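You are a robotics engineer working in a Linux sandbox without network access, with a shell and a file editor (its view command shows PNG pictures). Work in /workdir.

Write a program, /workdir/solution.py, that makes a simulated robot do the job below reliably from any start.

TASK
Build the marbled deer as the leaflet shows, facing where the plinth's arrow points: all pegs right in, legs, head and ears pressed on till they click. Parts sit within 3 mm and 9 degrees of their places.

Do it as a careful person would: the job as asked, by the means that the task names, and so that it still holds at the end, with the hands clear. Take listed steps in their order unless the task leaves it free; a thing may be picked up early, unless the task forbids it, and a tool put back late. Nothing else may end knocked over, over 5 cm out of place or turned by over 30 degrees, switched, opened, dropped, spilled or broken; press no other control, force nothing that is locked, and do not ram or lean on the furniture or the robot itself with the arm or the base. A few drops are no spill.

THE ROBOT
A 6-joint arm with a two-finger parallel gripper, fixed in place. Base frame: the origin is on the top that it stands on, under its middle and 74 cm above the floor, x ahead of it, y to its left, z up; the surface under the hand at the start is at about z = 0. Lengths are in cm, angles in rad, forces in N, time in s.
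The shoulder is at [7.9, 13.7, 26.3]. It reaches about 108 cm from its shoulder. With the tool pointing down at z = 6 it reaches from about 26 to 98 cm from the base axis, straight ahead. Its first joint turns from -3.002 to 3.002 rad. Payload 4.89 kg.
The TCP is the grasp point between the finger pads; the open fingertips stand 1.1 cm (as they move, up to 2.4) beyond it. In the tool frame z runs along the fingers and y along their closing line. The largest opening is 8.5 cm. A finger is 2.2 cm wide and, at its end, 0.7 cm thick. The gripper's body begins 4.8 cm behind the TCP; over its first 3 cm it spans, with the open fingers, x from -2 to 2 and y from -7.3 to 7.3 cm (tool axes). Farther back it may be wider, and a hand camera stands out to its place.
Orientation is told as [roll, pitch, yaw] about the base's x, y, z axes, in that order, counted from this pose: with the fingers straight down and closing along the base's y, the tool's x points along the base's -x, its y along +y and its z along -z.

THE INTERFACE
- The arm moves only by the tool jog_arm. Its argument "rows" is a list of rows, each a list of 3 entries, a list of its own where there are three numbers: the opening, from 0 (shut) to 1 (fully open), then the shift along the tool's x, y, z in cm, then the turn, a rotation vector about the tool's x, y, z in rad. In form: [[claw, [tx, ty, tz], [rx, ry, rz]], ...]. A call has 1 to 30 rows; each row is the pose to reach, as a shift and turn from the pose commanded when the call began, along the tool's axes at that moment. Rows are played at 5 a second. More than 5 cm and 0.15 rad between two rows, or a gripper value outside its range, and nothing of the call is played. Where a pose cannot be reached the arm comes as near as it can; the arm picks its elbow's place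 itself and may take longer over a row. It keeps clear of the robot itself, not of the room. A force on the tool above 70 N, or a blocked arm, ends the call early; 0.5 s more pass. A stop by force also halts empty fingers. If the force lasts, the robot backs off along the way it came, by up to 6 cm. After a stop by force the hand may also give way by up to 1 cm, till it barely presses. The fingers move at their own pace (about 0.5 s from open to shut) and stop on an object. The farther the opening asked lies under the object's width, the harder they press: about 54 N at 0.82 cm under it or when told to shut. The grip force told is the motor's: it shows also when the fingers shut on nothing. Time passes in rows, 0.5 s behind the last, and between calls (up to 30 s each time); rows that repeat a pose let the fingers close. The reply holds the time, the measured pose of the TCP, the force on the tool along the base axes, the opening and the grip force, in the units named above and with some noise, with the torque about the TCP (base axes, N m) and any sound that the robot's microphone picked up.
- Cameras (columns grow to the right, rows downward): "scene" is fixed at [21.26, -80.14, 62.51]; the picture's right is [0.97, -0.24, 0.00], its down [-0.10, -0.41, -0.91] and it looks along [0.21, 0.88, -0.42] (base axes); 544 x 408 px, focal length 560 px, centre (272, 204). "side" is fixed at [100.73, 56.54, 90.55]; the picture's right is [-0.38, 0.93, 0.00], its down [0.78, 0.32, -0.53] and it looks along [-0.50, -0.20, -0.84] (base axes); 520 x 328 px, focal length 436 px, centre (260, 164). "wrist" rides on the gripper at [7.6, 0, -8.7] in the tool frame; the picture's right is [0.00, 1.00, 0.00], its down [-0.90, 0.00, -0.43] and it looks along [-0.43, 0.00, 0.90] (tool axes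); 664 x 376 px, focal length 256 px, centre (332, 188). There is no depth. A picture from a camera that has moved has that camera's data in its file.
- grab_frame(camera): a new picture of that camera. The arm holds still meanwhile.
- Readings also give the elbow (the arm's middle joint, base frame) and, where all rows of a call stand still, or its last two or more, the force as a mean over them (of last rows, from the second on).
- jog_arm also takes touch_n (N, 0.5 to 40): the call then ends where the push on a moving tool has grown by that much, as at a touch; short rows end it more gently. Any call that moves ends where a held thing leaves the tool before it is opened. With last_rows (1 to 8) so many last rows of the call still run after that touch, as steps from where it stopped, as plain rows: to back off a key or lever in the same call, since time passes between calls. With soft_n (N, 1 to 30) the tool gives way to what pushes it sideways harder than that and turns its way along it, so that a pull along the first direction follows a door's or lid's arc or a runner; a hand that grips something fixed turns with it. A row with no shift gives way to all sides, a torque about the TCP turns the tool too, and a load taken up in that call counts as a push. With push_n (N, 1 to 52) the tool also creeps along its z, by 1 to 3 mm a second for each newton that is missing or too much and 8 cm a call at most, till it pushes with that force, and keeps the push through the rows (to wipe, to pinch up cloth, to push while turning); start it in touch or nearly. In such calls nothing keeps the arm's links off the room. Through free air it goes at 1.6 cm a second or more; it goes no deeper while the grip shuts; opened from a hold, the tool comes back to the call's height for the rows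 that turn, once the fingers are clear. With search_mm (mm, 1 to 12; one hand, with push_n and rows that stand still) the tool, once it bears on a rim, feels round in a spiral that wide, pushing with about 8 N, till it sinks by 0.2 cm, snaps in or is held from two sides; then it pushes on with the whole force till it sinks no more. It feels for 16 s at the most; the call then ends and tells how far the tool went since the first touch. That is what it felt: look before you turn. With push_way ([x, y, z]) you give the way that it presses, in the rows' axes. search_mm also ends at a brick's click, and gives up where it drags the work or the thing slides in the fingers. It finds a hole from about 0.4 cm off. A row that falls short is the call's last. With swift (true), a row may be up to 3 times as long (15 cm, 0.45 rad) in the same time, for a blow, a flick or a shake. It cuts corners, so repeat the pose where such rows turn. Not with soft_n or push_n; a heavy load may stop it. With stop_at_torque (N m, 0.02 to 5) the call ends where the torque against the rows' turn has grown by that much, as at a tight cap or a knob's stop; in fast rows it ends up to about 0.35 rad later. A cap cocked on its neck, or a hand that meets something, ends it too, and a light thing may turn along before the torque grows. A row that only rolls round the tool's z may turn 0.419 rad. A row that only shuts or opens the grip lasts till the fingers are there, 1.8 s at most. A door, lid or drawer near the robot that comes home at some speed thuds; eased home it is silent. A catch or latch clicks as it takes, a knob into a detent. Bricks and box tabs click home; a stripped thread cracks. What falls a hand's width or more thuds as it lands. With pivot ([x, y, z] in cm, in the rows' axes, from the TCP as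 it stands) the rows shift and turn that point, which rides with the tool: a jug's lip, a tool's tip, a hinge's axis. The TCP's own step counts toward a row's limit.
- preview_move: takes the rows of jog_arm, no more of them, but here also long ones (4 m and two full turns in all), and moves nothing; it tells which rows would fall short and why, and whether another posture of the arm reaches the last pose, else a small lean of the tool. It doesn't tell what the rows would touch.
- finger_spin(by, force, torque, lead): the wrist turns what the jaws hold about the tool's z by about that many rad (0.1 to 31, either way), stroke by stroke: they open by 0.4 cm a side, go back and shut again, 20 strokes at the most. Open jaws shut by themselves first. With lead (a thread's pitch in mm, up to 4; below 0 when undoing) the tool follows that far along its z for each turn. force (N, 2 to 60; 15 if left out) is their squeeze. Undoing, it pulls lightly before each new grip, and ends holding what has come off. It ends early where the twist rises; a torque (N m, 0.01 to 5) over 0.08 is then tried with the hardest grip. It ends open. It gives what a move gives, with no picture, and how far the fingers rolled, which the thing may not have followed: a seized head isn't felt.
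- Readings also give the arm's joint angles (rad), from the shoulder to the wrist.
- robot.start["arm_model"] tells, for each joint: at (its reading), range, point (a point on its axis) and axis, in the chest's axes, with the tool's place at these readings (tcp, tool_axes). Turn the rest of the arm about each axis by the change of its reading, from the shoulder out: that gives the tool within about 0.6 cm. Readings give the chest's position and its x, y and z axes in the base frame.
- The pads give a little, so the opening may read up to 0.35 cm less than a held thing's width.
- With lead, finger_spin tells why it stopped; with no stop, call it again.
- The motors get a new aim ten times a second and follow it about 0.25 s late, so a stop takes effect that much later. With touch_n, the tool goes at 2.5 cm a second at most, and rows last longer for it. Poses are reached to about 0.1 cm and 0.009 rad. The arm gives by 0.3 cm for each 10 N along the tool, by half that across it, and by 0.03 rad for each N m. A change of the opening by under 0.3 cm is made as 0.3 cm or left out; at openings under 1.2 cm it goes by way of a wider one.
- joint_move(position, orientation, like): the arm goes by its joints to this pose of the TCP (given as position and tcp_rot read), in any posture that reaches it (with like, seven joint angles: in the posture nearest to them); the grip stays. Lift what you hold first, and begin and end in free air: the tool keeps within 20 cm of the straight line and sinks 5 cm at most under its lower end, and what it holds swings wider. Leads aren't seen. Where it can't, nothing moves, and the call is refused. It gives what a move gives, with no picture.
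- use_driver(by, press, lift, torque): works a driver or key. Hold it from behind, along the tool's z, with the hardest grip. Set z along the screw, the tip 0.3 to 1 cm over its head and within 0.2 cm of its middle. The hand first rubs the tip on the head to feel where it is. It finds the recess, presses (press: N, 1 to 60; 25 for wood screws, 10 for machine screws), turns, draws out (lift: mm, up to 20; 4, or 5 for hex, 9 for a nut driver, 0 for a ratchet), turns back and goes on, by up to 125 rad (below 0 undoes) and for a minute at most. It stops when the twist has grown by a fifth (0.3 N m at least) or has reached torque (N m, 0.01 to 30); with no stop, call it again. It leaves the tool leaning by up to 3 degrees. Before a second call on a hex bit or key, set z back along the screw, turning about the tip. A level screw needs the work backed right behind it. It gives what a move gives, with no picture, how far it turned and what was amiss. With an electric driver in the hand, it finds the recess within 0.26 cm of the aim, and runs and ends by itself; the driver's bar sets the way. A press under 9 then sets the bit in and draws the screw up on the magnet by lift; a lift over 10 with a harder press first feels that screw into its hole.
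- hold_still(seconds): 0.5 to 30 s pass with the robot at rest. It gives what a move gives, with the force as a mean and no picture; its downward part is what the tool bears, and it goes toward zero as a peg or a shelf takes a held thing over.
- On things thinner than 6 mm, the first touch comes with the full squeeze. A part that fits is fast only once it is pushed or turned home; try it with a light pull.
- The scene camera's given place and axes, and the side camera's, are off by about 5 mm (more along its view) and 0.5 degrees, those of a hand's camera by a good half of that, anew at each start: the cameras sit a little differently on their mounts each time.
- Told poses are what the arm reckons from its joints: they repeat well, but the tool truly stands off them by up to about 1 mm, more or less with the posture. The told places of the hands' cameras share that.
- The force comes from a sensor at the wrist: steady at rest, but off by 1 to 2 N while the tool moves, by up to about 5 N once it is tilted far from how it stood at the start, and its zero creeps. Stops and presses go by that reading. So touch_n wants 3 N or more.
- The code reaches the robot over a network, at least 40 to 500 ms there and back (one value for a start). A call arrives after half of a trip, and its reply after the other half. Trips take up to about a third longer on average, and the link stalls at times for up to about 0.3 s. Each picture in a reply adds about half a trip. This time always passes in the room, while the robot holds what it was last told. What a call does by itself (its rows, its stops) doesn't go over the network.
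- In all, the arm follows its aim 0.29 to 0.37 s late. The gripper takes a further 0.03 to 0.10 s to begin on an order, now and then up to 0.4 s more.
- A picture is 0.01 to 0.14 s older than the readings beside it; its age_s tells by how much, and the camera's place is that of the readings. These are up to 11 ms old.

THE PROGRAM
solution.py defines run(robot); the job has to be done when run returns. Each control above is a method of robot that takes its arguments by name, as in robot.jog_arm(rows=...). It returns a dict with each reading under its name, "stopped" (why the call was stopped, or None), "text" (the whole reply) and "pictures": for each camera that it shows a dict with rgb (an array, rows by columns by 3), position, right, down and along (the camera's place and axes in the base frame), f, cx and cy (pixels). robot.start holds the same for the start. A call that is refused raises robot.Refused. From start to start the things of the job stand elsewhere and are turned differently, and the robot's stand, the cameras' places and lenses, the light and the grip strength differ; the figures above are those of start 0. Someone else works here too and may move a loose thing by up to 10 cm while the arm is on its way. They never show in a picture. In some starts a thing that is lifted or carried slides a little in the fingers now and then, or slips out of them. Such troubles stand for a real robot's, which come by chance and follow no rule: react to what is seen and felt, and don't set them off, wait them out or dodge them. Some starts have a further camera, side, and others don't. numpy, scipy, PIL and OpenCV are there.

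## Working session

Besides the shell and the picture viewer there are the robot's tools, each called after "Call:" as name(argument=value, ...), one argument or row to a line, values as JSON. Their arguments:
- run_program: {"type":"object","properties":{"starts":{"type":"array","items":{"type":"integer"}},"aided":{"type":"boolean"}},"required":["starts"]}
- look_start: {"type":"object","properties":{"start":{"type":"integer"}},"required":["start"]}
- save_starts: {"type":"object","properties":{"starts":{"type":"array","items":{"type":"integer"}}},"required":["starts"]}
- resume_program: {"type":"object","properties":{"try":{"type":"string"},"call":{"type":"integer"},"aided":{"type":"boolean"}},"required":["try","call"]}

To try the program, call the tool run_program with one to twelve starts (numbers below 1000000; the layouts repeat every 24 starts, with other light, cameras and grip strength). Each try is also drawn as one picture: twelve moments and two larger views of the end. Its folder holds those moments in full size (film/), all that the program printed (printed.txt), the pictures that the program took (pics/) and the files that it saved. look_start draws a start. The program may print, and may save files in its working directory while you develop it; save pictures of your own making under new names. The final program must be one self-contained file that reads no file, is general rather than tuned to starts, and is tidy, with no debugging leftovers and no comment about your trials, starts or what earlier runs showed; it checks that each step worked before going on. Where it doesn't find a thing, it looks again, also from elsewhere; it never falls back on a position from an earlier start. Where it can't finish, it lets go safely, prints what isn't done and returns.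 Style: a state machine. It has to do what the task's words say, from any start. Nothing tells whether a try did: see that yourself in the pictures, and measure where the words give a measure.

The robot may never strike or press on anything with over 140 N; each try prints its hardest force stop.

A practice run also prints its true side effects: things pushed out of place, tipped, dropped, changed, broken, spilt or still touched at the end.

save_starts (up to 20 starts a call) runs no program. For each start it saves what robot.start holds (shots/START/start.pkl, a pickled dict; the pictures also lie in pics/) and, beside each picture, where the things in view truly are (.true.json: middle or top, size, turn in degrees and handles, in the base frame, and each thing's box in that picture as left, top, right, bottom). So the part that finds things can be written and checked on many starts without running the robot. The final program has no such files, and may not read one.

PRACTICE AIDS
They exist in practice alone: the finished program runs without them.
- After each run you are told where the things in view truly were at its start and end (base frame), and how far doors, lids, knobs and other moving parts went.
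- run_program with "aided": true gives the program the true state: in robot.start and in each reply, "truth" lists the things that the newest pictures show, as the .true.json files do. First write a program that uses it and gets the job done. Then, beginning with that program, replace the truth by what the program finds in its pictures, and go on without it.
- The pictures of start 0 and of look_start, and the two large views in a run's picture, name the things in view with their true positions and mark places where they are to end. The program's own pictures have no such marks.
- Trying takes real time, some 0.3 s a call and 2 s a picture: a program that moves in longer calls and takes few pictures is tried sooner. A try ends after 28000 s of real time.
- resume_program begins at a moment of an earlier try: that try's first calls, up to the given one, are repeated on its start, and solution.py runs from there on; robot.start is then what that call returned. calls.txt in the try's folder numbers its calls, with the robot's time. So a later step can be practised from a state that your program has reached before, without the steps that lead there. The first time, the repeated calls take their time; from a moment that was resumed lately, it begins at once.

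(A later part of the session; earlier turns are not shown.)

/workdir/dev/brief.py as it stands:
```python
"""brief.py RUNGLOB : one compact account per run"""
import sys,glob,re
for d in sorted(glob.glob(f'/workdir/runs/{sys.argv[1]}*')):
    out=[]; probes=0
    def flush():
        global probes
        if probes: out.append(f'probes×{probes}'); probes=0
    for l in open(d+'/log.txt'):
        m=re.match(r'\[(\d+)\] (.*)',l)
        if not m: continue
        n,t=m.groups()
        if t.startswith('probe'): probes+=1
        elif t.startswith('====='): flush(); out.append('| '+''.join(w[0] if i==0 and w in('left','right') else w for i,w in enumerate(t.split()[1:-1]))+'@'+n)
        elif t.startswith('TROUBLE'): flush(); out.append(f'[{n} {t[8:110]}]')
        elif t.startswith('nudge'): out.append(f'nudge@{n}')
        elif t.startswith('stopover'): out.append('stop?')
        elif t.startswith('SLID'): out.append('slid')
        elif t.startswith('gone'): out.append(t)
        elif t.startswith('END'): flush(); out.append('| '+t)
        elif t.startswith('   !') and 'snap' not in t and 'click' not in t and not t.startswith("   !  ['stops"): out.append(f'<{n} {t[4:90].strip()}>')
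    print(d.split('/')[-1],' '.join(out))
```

Call:
run_program(
  starts=[122,127,130,132],
)

```text
start 122: the program ran to its end; ended at 1813 s after 842 calls; force stops 0; side effects: none; picture: runs/027_start122/film.png
truly, at the start (base frame, cm): deer plinth middle [5.6, 55.0, 1.6], turned 90.0 degrees; deer body middle [27.0, 44.8, 4.6], turned -55.0 degrees; bell collar middle [0.6, 40.5, 0.6], turned -52.0 degrees; deer antler middle [0.4, 79.2, 4.3], turned 61.0 degrees; deer arm middle [1.2, 96.6, 2.7], turned -21.0 degrees; deer antler middle [2.6, 83.1, 4.3], turned -119.0 degrees; deer arm middle [21.6, 67.5, 2.7], turned 83.0 degrees; deer muzzle middle [17.5, 57.6, 1.3], turned 128.0 degrees; deer tail middle [-15.9, 80.5, 1.0], turned -42.0 degrees; deer leg middle [18.4, 50.3, 2.9], turned 90.0 degrees; deer leg middle [11.2, 39.3, 1.6], turned 125.0 degrees; deer head middle [5.3, 27.8, 3.4], turned -145.0 degrees; deer ear middle [3.8, 77.6, 0.9], turned -171.0 degrees; deer ear middle [3.0, 90.3, 0.6], turned -75.0 degrees
truly, at the end (base frame, cm): deer plinth middle [5.6, 55.0, 1.6], turned 90.0 degrees; deer body middle [5.7, 55.0, 10.6], turned 90.0 degrees; bell collar middle [6.1, 55.0, 13.2], turned 90.0 degrees; deer antler middle [5.6, 57.0, 22.6], turned 89.0 degrees; deer arm middle [5.5, 50.6, 8.9], turned -91.0 degrees; deer antler middle [5.6, 53.0, 22.6], turned -91.0 degrees; deer arm middle [5.6, 59.4, 8.9], turned 90.0 degrees; deer muzzle middle [8.9, 54.9, 16.1], turned 89.0 degrees; deer tail middle [2.4, 55.1, 8.1], turned 89.0 degrees; deer leg middle [6.1, 57.1, 4.5], turned 90.0 degrees; deer leg middle [6.1, 52.9, 4.5], turned 90.0 degrees; deer head middle [5.6, 55.0, 16.9], turned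 89.0 degrees; deer ear middle [5.5, 50.7, 21.1], turned 87.0 degrees; deer ear middle [5.7, 59.2, 21.1], turned 89.0 degrees; leaflet middle [-22.3, 46.1, 13.3], turned 93.0 degrees
collar: the fingers did not close on the collar as they should
left ear: the fingers did not close on the left ear as they should
The deer is built.

start 127: the program ran to its end; ended at 1799 s after 841 calls; force stops 0; side effects: none; picture: runs/027_start127/film.png
truly, at the start (base frame, cm): deer plinth middle [14.2, 60.7, 1.6], turned 89.0 degrees; deer body middle [32.5, 41.4, 4.6], turned -3.0 degrees; bell collar middle [27.2, 52.4, 0.6], turned 166.0 degrees; deer antler middle [12.2, 81.3, 4.3], turned 91.0 degrees; deer arm middle [8.0, 45.2, 2.7], turned -162.0 degrees; deer antler middle [12.1, 85.8, 4.3], turned -89.0 degrees; deer arm middle [1.0, 72.0, 2.7], turned 93.0 degrees; deer muzzle middle [30.8, 62.5, 1.3], turned -43.0 degrees; deer tail middle [29.6, 80.1, 1.0], turned 27.0 degrees; deer leg middle [18.1, 47.9, 1.6], turned -111.0 degrees; deer leg middle [14.5, 35.8, 2.9], turned 79.0 degrees; deer head middle [4.0, 35.8, 3.4], turned -170.0 degrees; deer ear middle [2.2, 57.9, 0.5], turned -13.0 degrees; deer ear middle [4.3, 79.5, 0.5], turned 91.0 degrees; leaflet middle [-13.6, 65.8, 13.3], turned 90.0 degrees
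truly, at the end (base frame, cm): deer plinth middle [14.2, 60.8, 1.6], turned 89.0 degrees; deer body middle [14.3, 60.8, 10.6], turned 89.0 degrees; bell collar middle [14.7, 60.7, 13.2], turned 88.0 degrees; deer antler middle [14.2, 62.8, 22.6], turned 88.0 degrees; deer arm middle [14.2, 65.2, 8.9], turned 89.0 degrees; deer antler middle [14.1, 58.8, 22.6], turned -92.0 degrees; deer arm middle [14.2, 56.3, 8.9], turned -91.0 degrees; deer muzzle middle [17.5, 60.6, 16.1], turned 87.0 degrees; deer tail middle [10.9, 60.8, 8.1], turned 89.0 degrees; deer leg middle [14.7, 62.8, 4.5], turned 88.0 degrees; deer leg middle [14.6, 58.6, 4.5], turned 89.0 degrees; deer head middle [14.2, 60.8, 16.9], turned 88.0 degrees; deer ear middle [14.0, 56.5, 21.1], turned 88.0 degrees; deer ear middle [14.3, 65.0, 21.2], turned 89.0 degrees; leaflet middle [-13.6, 65.8, 13.3], turned 90.0 degrees
right ear: the fingers did not close on the right ear as they should
right ear: the part slipped out of the fingers
The deer is built.

start 130: the program ran to its end; ended at 2206 s after 1075 calls; force stops 0; side effects: none; picture: runs/027_start130/film.png
truly, at the start (base frame, cm): deer plinth middle [17.8, 56.1, 1.6], turned -169.0 degrees; deer body middle [12.9, 39.1, 4.6], turned 80.0 degrees; bell collar middle [18.8, 23.9, 0.6], turned -126.0 degrees; deer antler middle [10.6, 78.3, 4.3], turned 78.0 degrees; deer arm middle [38.8, 51.3, 2.7], turned 81.0 degrees; deer antler middle [11.5, 82.7, 4.3], turned -102.0 degrees; deer arm middle [37.1, 63.6, 2.7], turned 6.0 degrees; deer muzzle middle [30.0, 56.1, 1.3], turned -117.0 degrees; deer tail middle [34.6, 70.6, 1.0], turned -118.0 degrees; deer leg middle [23.4, 43.3, 1.6], turned 60.0 degrees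; deer leg middle [28.4, 35.0, 2.9], turned 70.0 degrees; deer head middle [8.6, 26.8, 3.4], turned 121.0 degrees; deer ear middle [1.5, 80.1, 0.5], turned -16.0 degrees; deer ear middle [16.0, 89.4, 0.9], turned 135.0 degrees; parts block middle [14.2, 79.8, 1.2], turned 78.0 degrees; leaflet middle [-11.9, 53.7, 13.3], turned 87.0 degrees
truly, at the end (base frame, cm): deer plinth middle [17.8, 56.1, 1.6], turned -169.0 degrees; deer body middle [17.8, 56.1, 10.6], turned -169.0 degrees; bell collar middle [17.7, 56.6, 13.2], turned -170.0 degrees; deer antler middle [15.8, 55.7, 22.6], turned -169.0 degrees; deer arm middle [22.1, 57.0, 8.9], turned 13.0 degrees; deer antler middle [19.8, 56.5, 22.6], turned 11.0 degrees; deer arm middle [13.4, 55.1, 8.9], turned -169.0 degrees; deer muzzle middle [17.2, 59.3, 16.1], turned -170.0 degrees; deer tail middle [18.4, 52.9, 8.1], turned -168.0 degrees; deer leg middle [15.7, 56.1, 4.5], turned -170.0 degrees; deer leg middle [19.8, 57.0, 4.5], turned -170.0 degrees; deer head middle [17.8, 56.1, 16.9], turned -169.0 degrees; deer ear middle [22.0, 56.9, 21.1], turned -169.0 degrees; deer ear middle [13.6, 55.3, 21.2], turned -171.0 degrees
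left ear: the part slipped out of the fingers
body: the part slipped out of the fingers
left arm: the part slipped out of the fingers
head: the part slipped out of the fingers
head: the part slipped out of the fingers
right ear: the part slipped out of the fingers
The deer is built.

start 132: the program ran to its end; ended at 2269 s after 1037 calls; force stops 0; side effects: none; picture: runs/027_start132/film.png
truly, at the start (base frame, cm): deer plinth middle [40.6, 38.9, 1.6], turned 54.0 degrees; deer body middle [31.0, 26.8, 4.6], turned -151.0 degrees; bell collar middle [32.2, 6.7, 0.6], turned 70.0 degrees; deer antler middle [51.8, 54.6, 4.3], turned 45.0 degrees; deer arm middle [71.3, 46.8, 2.7], turned 163.0 degrees; deer antler middle [55.0, 57.8, 4.3], turned -135.0 degrees; deer arm middle [54.6, 64.7, 2.7], turned 42.0 degrees; deer muzzle middle [52.3, 21.9, 1.3], turned -127.0 degrees; deer tail middle [58.5, 30.7, 1.0], turned 16.0 degrees; deer leg middle [47.3, 15.0, 1.6], turned -26.0 degrees; deer leg middle [37.3, 14.7, 1.6], turned 127.0 degrees; deer head middle [22.0, 17.7, 3.4], turned 83.0 degrees; deer ear middle [48.0, 56.2, 0.5], turned -33.0 degrees; deer ear middle [69.7, 69.1, 0.5], turned -166.0 degrees
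truly, at the end (base frame, cm): deer plinth middle [40.7, 38.9, 1.6], turned 55.0 degrees; deer body middle [40.7, 38.8, 10.6], turned 55.0 degrees; bell collar middle [41.1, 38.6, 13.2], turned 55.0 degrees; deer antler middle [41.8, 40.4, 22.6], turned 54.0 degrees; deer arm middle [38.0, 35.3, 8.9], turned -125.0 degrees; deer antler middle [39.4, 37.2, 22.6], turned -126.0 degrees; deer arm middle [43.2, 42.5, 8.9], turned 56.0 degrees; deer muzzle middle [43.3, 36.9, 16.1], turned 54.0 degrees; deer tail middle [38.0, 40.7, 8.1], turned 55.0 degrees; deer leg middle [39.9, 36.9, 4.5], turned 53.0 degrees; deer leg middle [42.3, 40.3, 4.5], turned 55.0 degrees; deer head middle [40.6, 38.8, 16.9], turned 54.0 degrees; deer ear middle [38.1, 35.4, 21.1], turned 54.0 degrees; deer ear middle [43.1, 42.2, 21.2], turned 53.0 degrees; leaflet middle [32.1, 62.2, 13.3], turned 44.0 degrees
right arm: the right arm is not in its place
right arm: the part slipped out of the fingers
head: the head is no longer where it was
The deer is built.
```

```bash
cd /workdir; cp -r dev/src dev/src_027; python3 dev/brief.py 027 | fold -w 230; grep -hE "poked|met something|plinth anew" runs/027*/log.txt | cut -c1-150
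```

```text
027_start122 | rearEARLY@78 slid | learEARLY@110 nudge@120 nudge@137 | lleg@148 | rleg@188 | body@235 | larm@279 | rarm@317 | tail@356 | collar@398 [414 pick the fingers did not close on the collar as they should] gone collar | he
ad@474 | lear@534 stop? [580 pick the fingers did not close on the left ear as they should] gone left ear stop? slid | rear@641 slid | lantler@683 | rantler@719 | muzzle@754 | END 1640 {'collar': 1, 'left ear': 1} []
027_start127 | lleg@79 stop? | rleg@151 | body@191 | larm@244 | rarm@285 | tail@326 | collar@368 | head@411 | lear@476 stop? slid | rear@547 stop? <563 stopped in row 7: the held thing left the tool; the commanded pose is now the 
me []> [564 pick the fingers did not close on the right ear as they should] stop? stop? <646 stopped in row 1: the held thing left the tool; the commanded pose is now the me ['he> [646 aim the part slipped out of the fingers] stop
? | lantler@707 | rantler@746 | muzzle@782 | END 1621 {'right ear': 2} []
027_start130 | learEARLY@89 slid <110 stopped in row 3: the held thing left the tool; the commanded pose is now the me []> [110 set_down the part slipped out of the fingers] | lleg@128 slid | rleg@169 | body@214 <244 stopped in ro
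w 13: the held thing left the tool; the commanded pose is now the m []> [244 aim the part slipped out of the fingers] stop? slid | larm@325 <342 stopped in row 5: the held thing left the tool; the commanded pose is now the me []> 
[342 aim the part slipped out of the fingers] stop? | rarm@428 | tail@467 | collar@506 | head@547 <581 stopped in row 7: the held thing left the tool; the commanded pose is now the me []> [581 aim the part slipped out of the finge
rs] stop? <615 stopped in row 7: the held thing left the tool; the commanded pose is now the me []> [615 set_down the part slipped out of the fingers] stop? slid | lear@721 stop? | rear@766 stop? <790 stopped in row 20: the held t
hing left the tool; the commanded pose is now the m ['he> [790 aim the part slipped out of the fingers] stop? | lantler@877 | rantler@917 slid | muzzle@954 stop? | END 1951 {'left ear': 1, 'body': 1, 'left arm': 1, 'head': 2, 'rig
ht ear': 1} []
027_start132 | rearEARLY@101 | lleg@134 stop? stop? slid slid | rleg@226 | body@266 slid | larm@313 | rarm@353 probes×3 [455 check the right arm is not in its place] stop? slid stop? <533 stopped in row 1: the held thing left the 
tool; the commanded pose is now the me []> [533 set_down the part slipped out of the fingers] gone tail slid | tail@604 | collar@643 | head@685 [689 examine the head is no longer where it was] stop? nudge@722 | lear@793 stop? slid
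 stop? | rear@865 stop? slid | lantler@907 | rantler@943 slid | muzzle@980 | END 1967 {'right arm': 2, 'head': 1} []
[817] poked 0.183 [0.4, 1.3, 0.1]
[1055] poked 0.265 [1.0, 0.6, 1.8]
```

View /workdir/runs/027_start130/film.png

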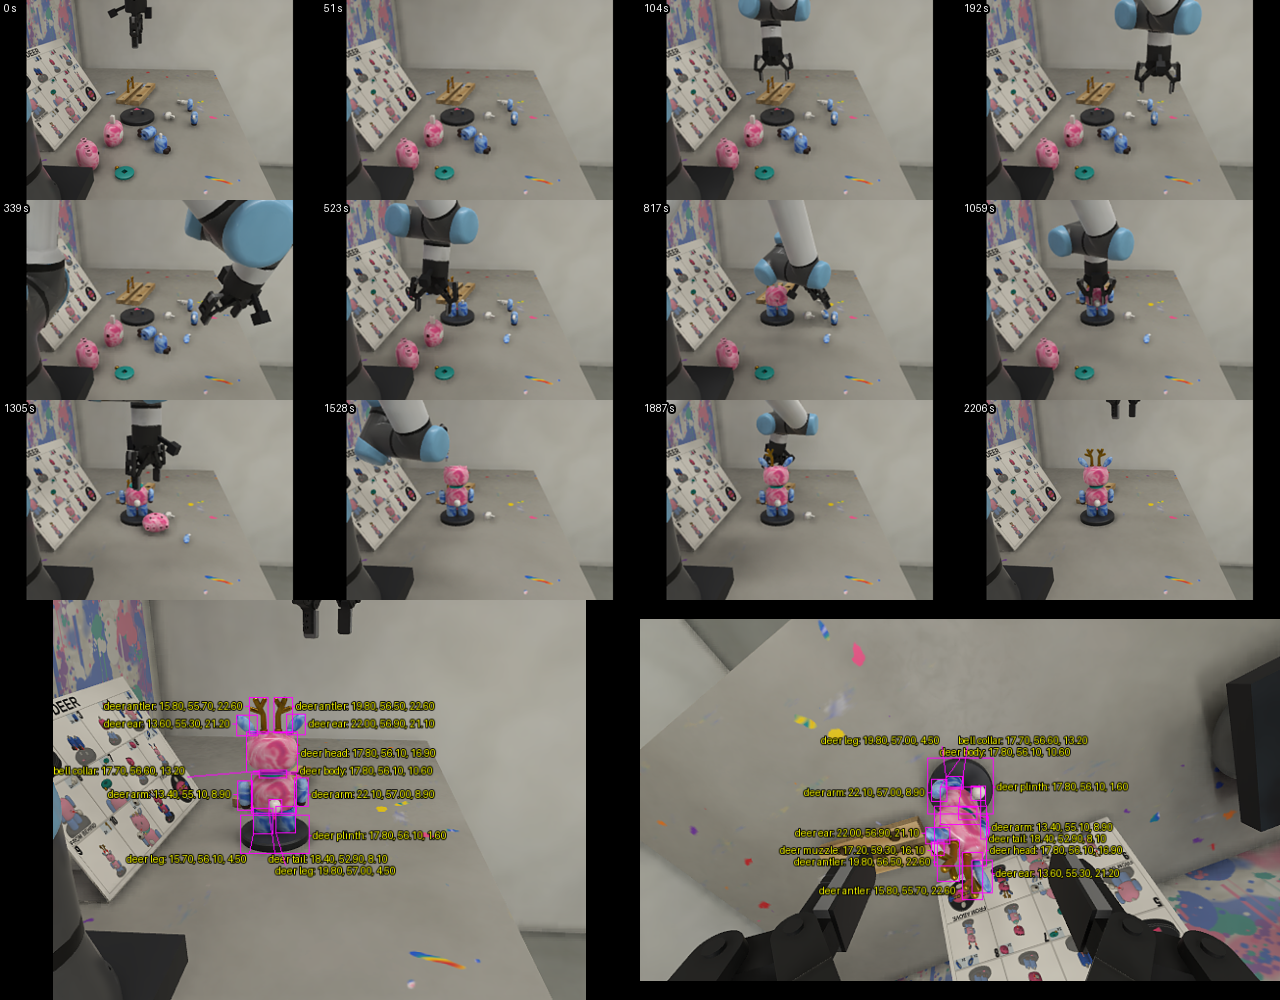

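```bash
cd /workdir; p(){ awk -v a=$2 -v b=$3 '{n=substr($1,2,length($1)-2)+0; if(n>=a&&n<=b) print substr($0,1,175)}' runs/$1/log.txt; }; p 027_start122 398 432; echo; p 027_start122 540 600; echo; p 027_start132 353 470
```

```text
[398] CHECK tail 0.997 95.0 [ 0.045 -0.063 -0.197 -0.025 -0.004  0.007] deer 0.959
[398] ===== collar  858
[404] inspect collar 0.953 [-0.    0.    1.   -0.04] [('collar', 0.88, -1.0)]
[406] grasp 0.9 width 4.98 line [-1. -0. -0.] along [ 0. -0. -1.] lean 0.002
[407] before grip 0.982 174.0 [-0.016  0.01   0.003]
[411] touched down -0.02
[414] gripped -1.01
[414] TROUBLE pick the fingers did not close on the collar as they should
[431] gone collar
[431] spot teal [-3. 48.  1.] [('collar', 0.95, 1.0), ('collar', 0.95, -1.0)]

[540] inspect left ear 0.909 [-0.22  0.97  0.09  0.6 ] [('right ear', 0.58, -0.2)]
[540]    next to block 0.98 245.0 [ 0.03 -0.    0.01 -0.   -0.    0.  ]
[540] stopover inf 7.606 [-0.22  0.97  0.09  0.71]
[544] grasp 2.2 width 2.058 line [-0.7 -0.2  0.6] along [ 0.3 -1.  -0. ] lean 0.098
[545] before grip 0.992 98.0 [-0.011 -0.001 -0.016]
[549] touched down -0.08
[552] gripped -0.058
[554] in hand 0.981 0.988 0.005 [ 0.05  0.01  0.04 -0.    0.01  0.01] [0.06 0.01 0.06 0.   0.   0.01]
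[558] in hand 0.922 0.935 0.023 [0.05 0.01 0.04 0.   0.01 0.01] [ 0.06  0.01  0.06 -0.01  0.    0.01]
[570] inspect left ear 0.946 [-0.22  0.97  0.1   0.61] [('right ear', 0.7, -0.2)]
[572] grasp 5.7 width 2.058 line [-0.7 -0.2  0.6] along [-0.2 -0.8 -0.5] lean 0.593
[573] before grip 0.963 78.0 [ 0.05  -0.     0.037]
[577] touched down -0.053
[580] gripped -0.858
[580] TROUBLE pick the fingers did not close on the left ear as they should
[599] gone left ear
[599] spot blue [25. 43.  1.] [('left ear', 0.91, 0.1), ('right ear', 0.65, -0.1)]

[353] CHECK left arm 0.933 125.0 [-0.12   0.129 -0.17   0.021  0.065 -0.031] deer 0.971
[353] ===== right arm  736
[359] inspect arm 0.902 [ 0.   -0.    1.    0.08] [('arm', 0.5, 1.0)]
[361] grasp 0.2 width 2.624 line [0. 1. 0.] along [ 0.  0. -1.] lean 0.001
[362] before grip 0.937 128.0 [-0.019 -0.008 -0.002]
[367] gripped -0.154
[369] in hand 0.917 0.952 0.031 [ 0.02 -0.04  0.03  0.   -0.   -0.01] [-0.03 -0.05  0.09  0.01 -0.   -0.01]
[378] in hand 0.533 0.539 0.003 [ 0.04 -0.01  0.03  0.05  0.   -0.02] [ 0.05 -0.01  0.06  0.06  0.   -0.03]
[378] deer 0.947 660.0 [-0.007  0.008 -0.034  0.001 -0.003  0.002]
[381] in hand 0.59 0.52 -0.061 [ 0.04 -0.01  0.04  0.06 -0.01 -0.02] [ 0.07  0.    0.05  0.05  0.01 -0.02]
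[381] deer 0.964 1064.0 [-0.004  0.016 -0.051  0.002 -0.003  0.002]
[385] touch 3.5 1.31 [ 0.416 -0.426 -0.481]
[388] touch 5 1.298 [ 0.44  -0.258 -0.491]
[391] touch 6.5 1.306 [ 0.53  -0.478 -0.371]
[394] touch 8 1.292 [ 0.105 -0.159 -0.41 ]
[396] probe [ 0.01 -0.2  -0.07 -0.05 -0.   -0.  ]
[400] touch 3.5 1.28 [ 0.523 -0.084 -0.421]
[403] touch 5 1.274 [ 0.587 -0.136 -0.341]
[406] touch 6.5 1.278 [ 0.822  0.002 -0.212]
[409] touch 8 1.278 [ 0.844  0.056 -0.192]
[411] probe [ 0.01  0.12 -0.07  0.03 -0.   -0.  ]
[416] touch 3.5 1.358 [0.702 0.498 0.128]
[419] touch 5 1.258 [ 0.752 -0.038 -0.092]
[422] touch 6.5 1.258 [ 0.746  0.02  -0.092]
[425] touch 8 1.264 [ 0.769  0.374 -0.042]
[427] probe [ 0.01  0.06 -0.08 -0.01 -0.   -0.  ]
[432] touch 3.5 1.256 [0.493 0.343 0.099]
[435] touch 5 1.258 [0.557 0.191 0.198]
[438] touch 6.5 1.26 [ 1.842 -0.511  0.476]
[441] touch 8 -0.016 [ 8.385  0.279 -0.57 ]
[449] CHECK right arm 0.031 128.0 [ 0.033 -0.008 -0.014  0.017  0.004 -0.002] deer 0.951
[452] CHECK right arm 0.045 224.0 [-0.108 -0.057 -0.057 -0.016  0.042 -0.011] deer 0.933
[455] CHECK right arm 0.049 315.0 [-0.02  -0.12   0.024 -0.038 -0.001 -0.004] deer 0.928
[455] TROUBLE check the right arm is not in its place
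```

```bash
cd /workdir; ls; ls dev dev/src; wc -l dev/src/*.py solution.py; ls runs | tail -20
```

```text
dev
mont.py
pics
runs
shots
solution.py
start0
tab.py
dev:
base.py
brief.py
build.py
bundle.py
cases.py
collect.py
devkit.py
eargrips.py
ed.py
fitshape.py
inhand.py
lateral.py
lib.py
main_aided.py
main_collect.py
main_dev.py
main_survey.py
main_x.py
objs.pkl
old_builder.py
params.pkl
params1.pkl
pic.py
shapes0.py
shapes1.py
sheet.py
show.py
src
src_020
src_026
src_027
t.py
t2.py
t3.py
tri.py

dev/src:
a_geometry.py
b_parts.py
c_edges.py
d_fit.py
e_arm.py
f_hand.py
g_grasps.py
h_recognise.py
head.py
i_survey.py
j_table.py
k_scout.py
l_builder.py
   204 dev/src/a_geometry.py
   140 dev/src/b_parts.py
   190 dev/src/c_edges.py
    80 dev/src/d_fit.py
   266 dev/src/e_arm.py
   141 dev/src/f_hand.py
   250 dev/src/g_grasps.py
   232 dev/src/h_recognise.py
    12 dev/src/head.py
   112 dev/src/i_survey.py
   143 dev/src/j_table.py
   284 dev/src/k_scout.py
   557 dev/src/l_builder.py
  2728 solution.py
  5339 total
024_start96
024_start97
025_start120
025_start121
025_start125
025_start126
026_start122
026_start123
026_start124
026_start127
026_start128
026_start129
026_start130
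026_start131
026_start132
026_start133
027_start122
027_start127
027_start130
027_start132
```

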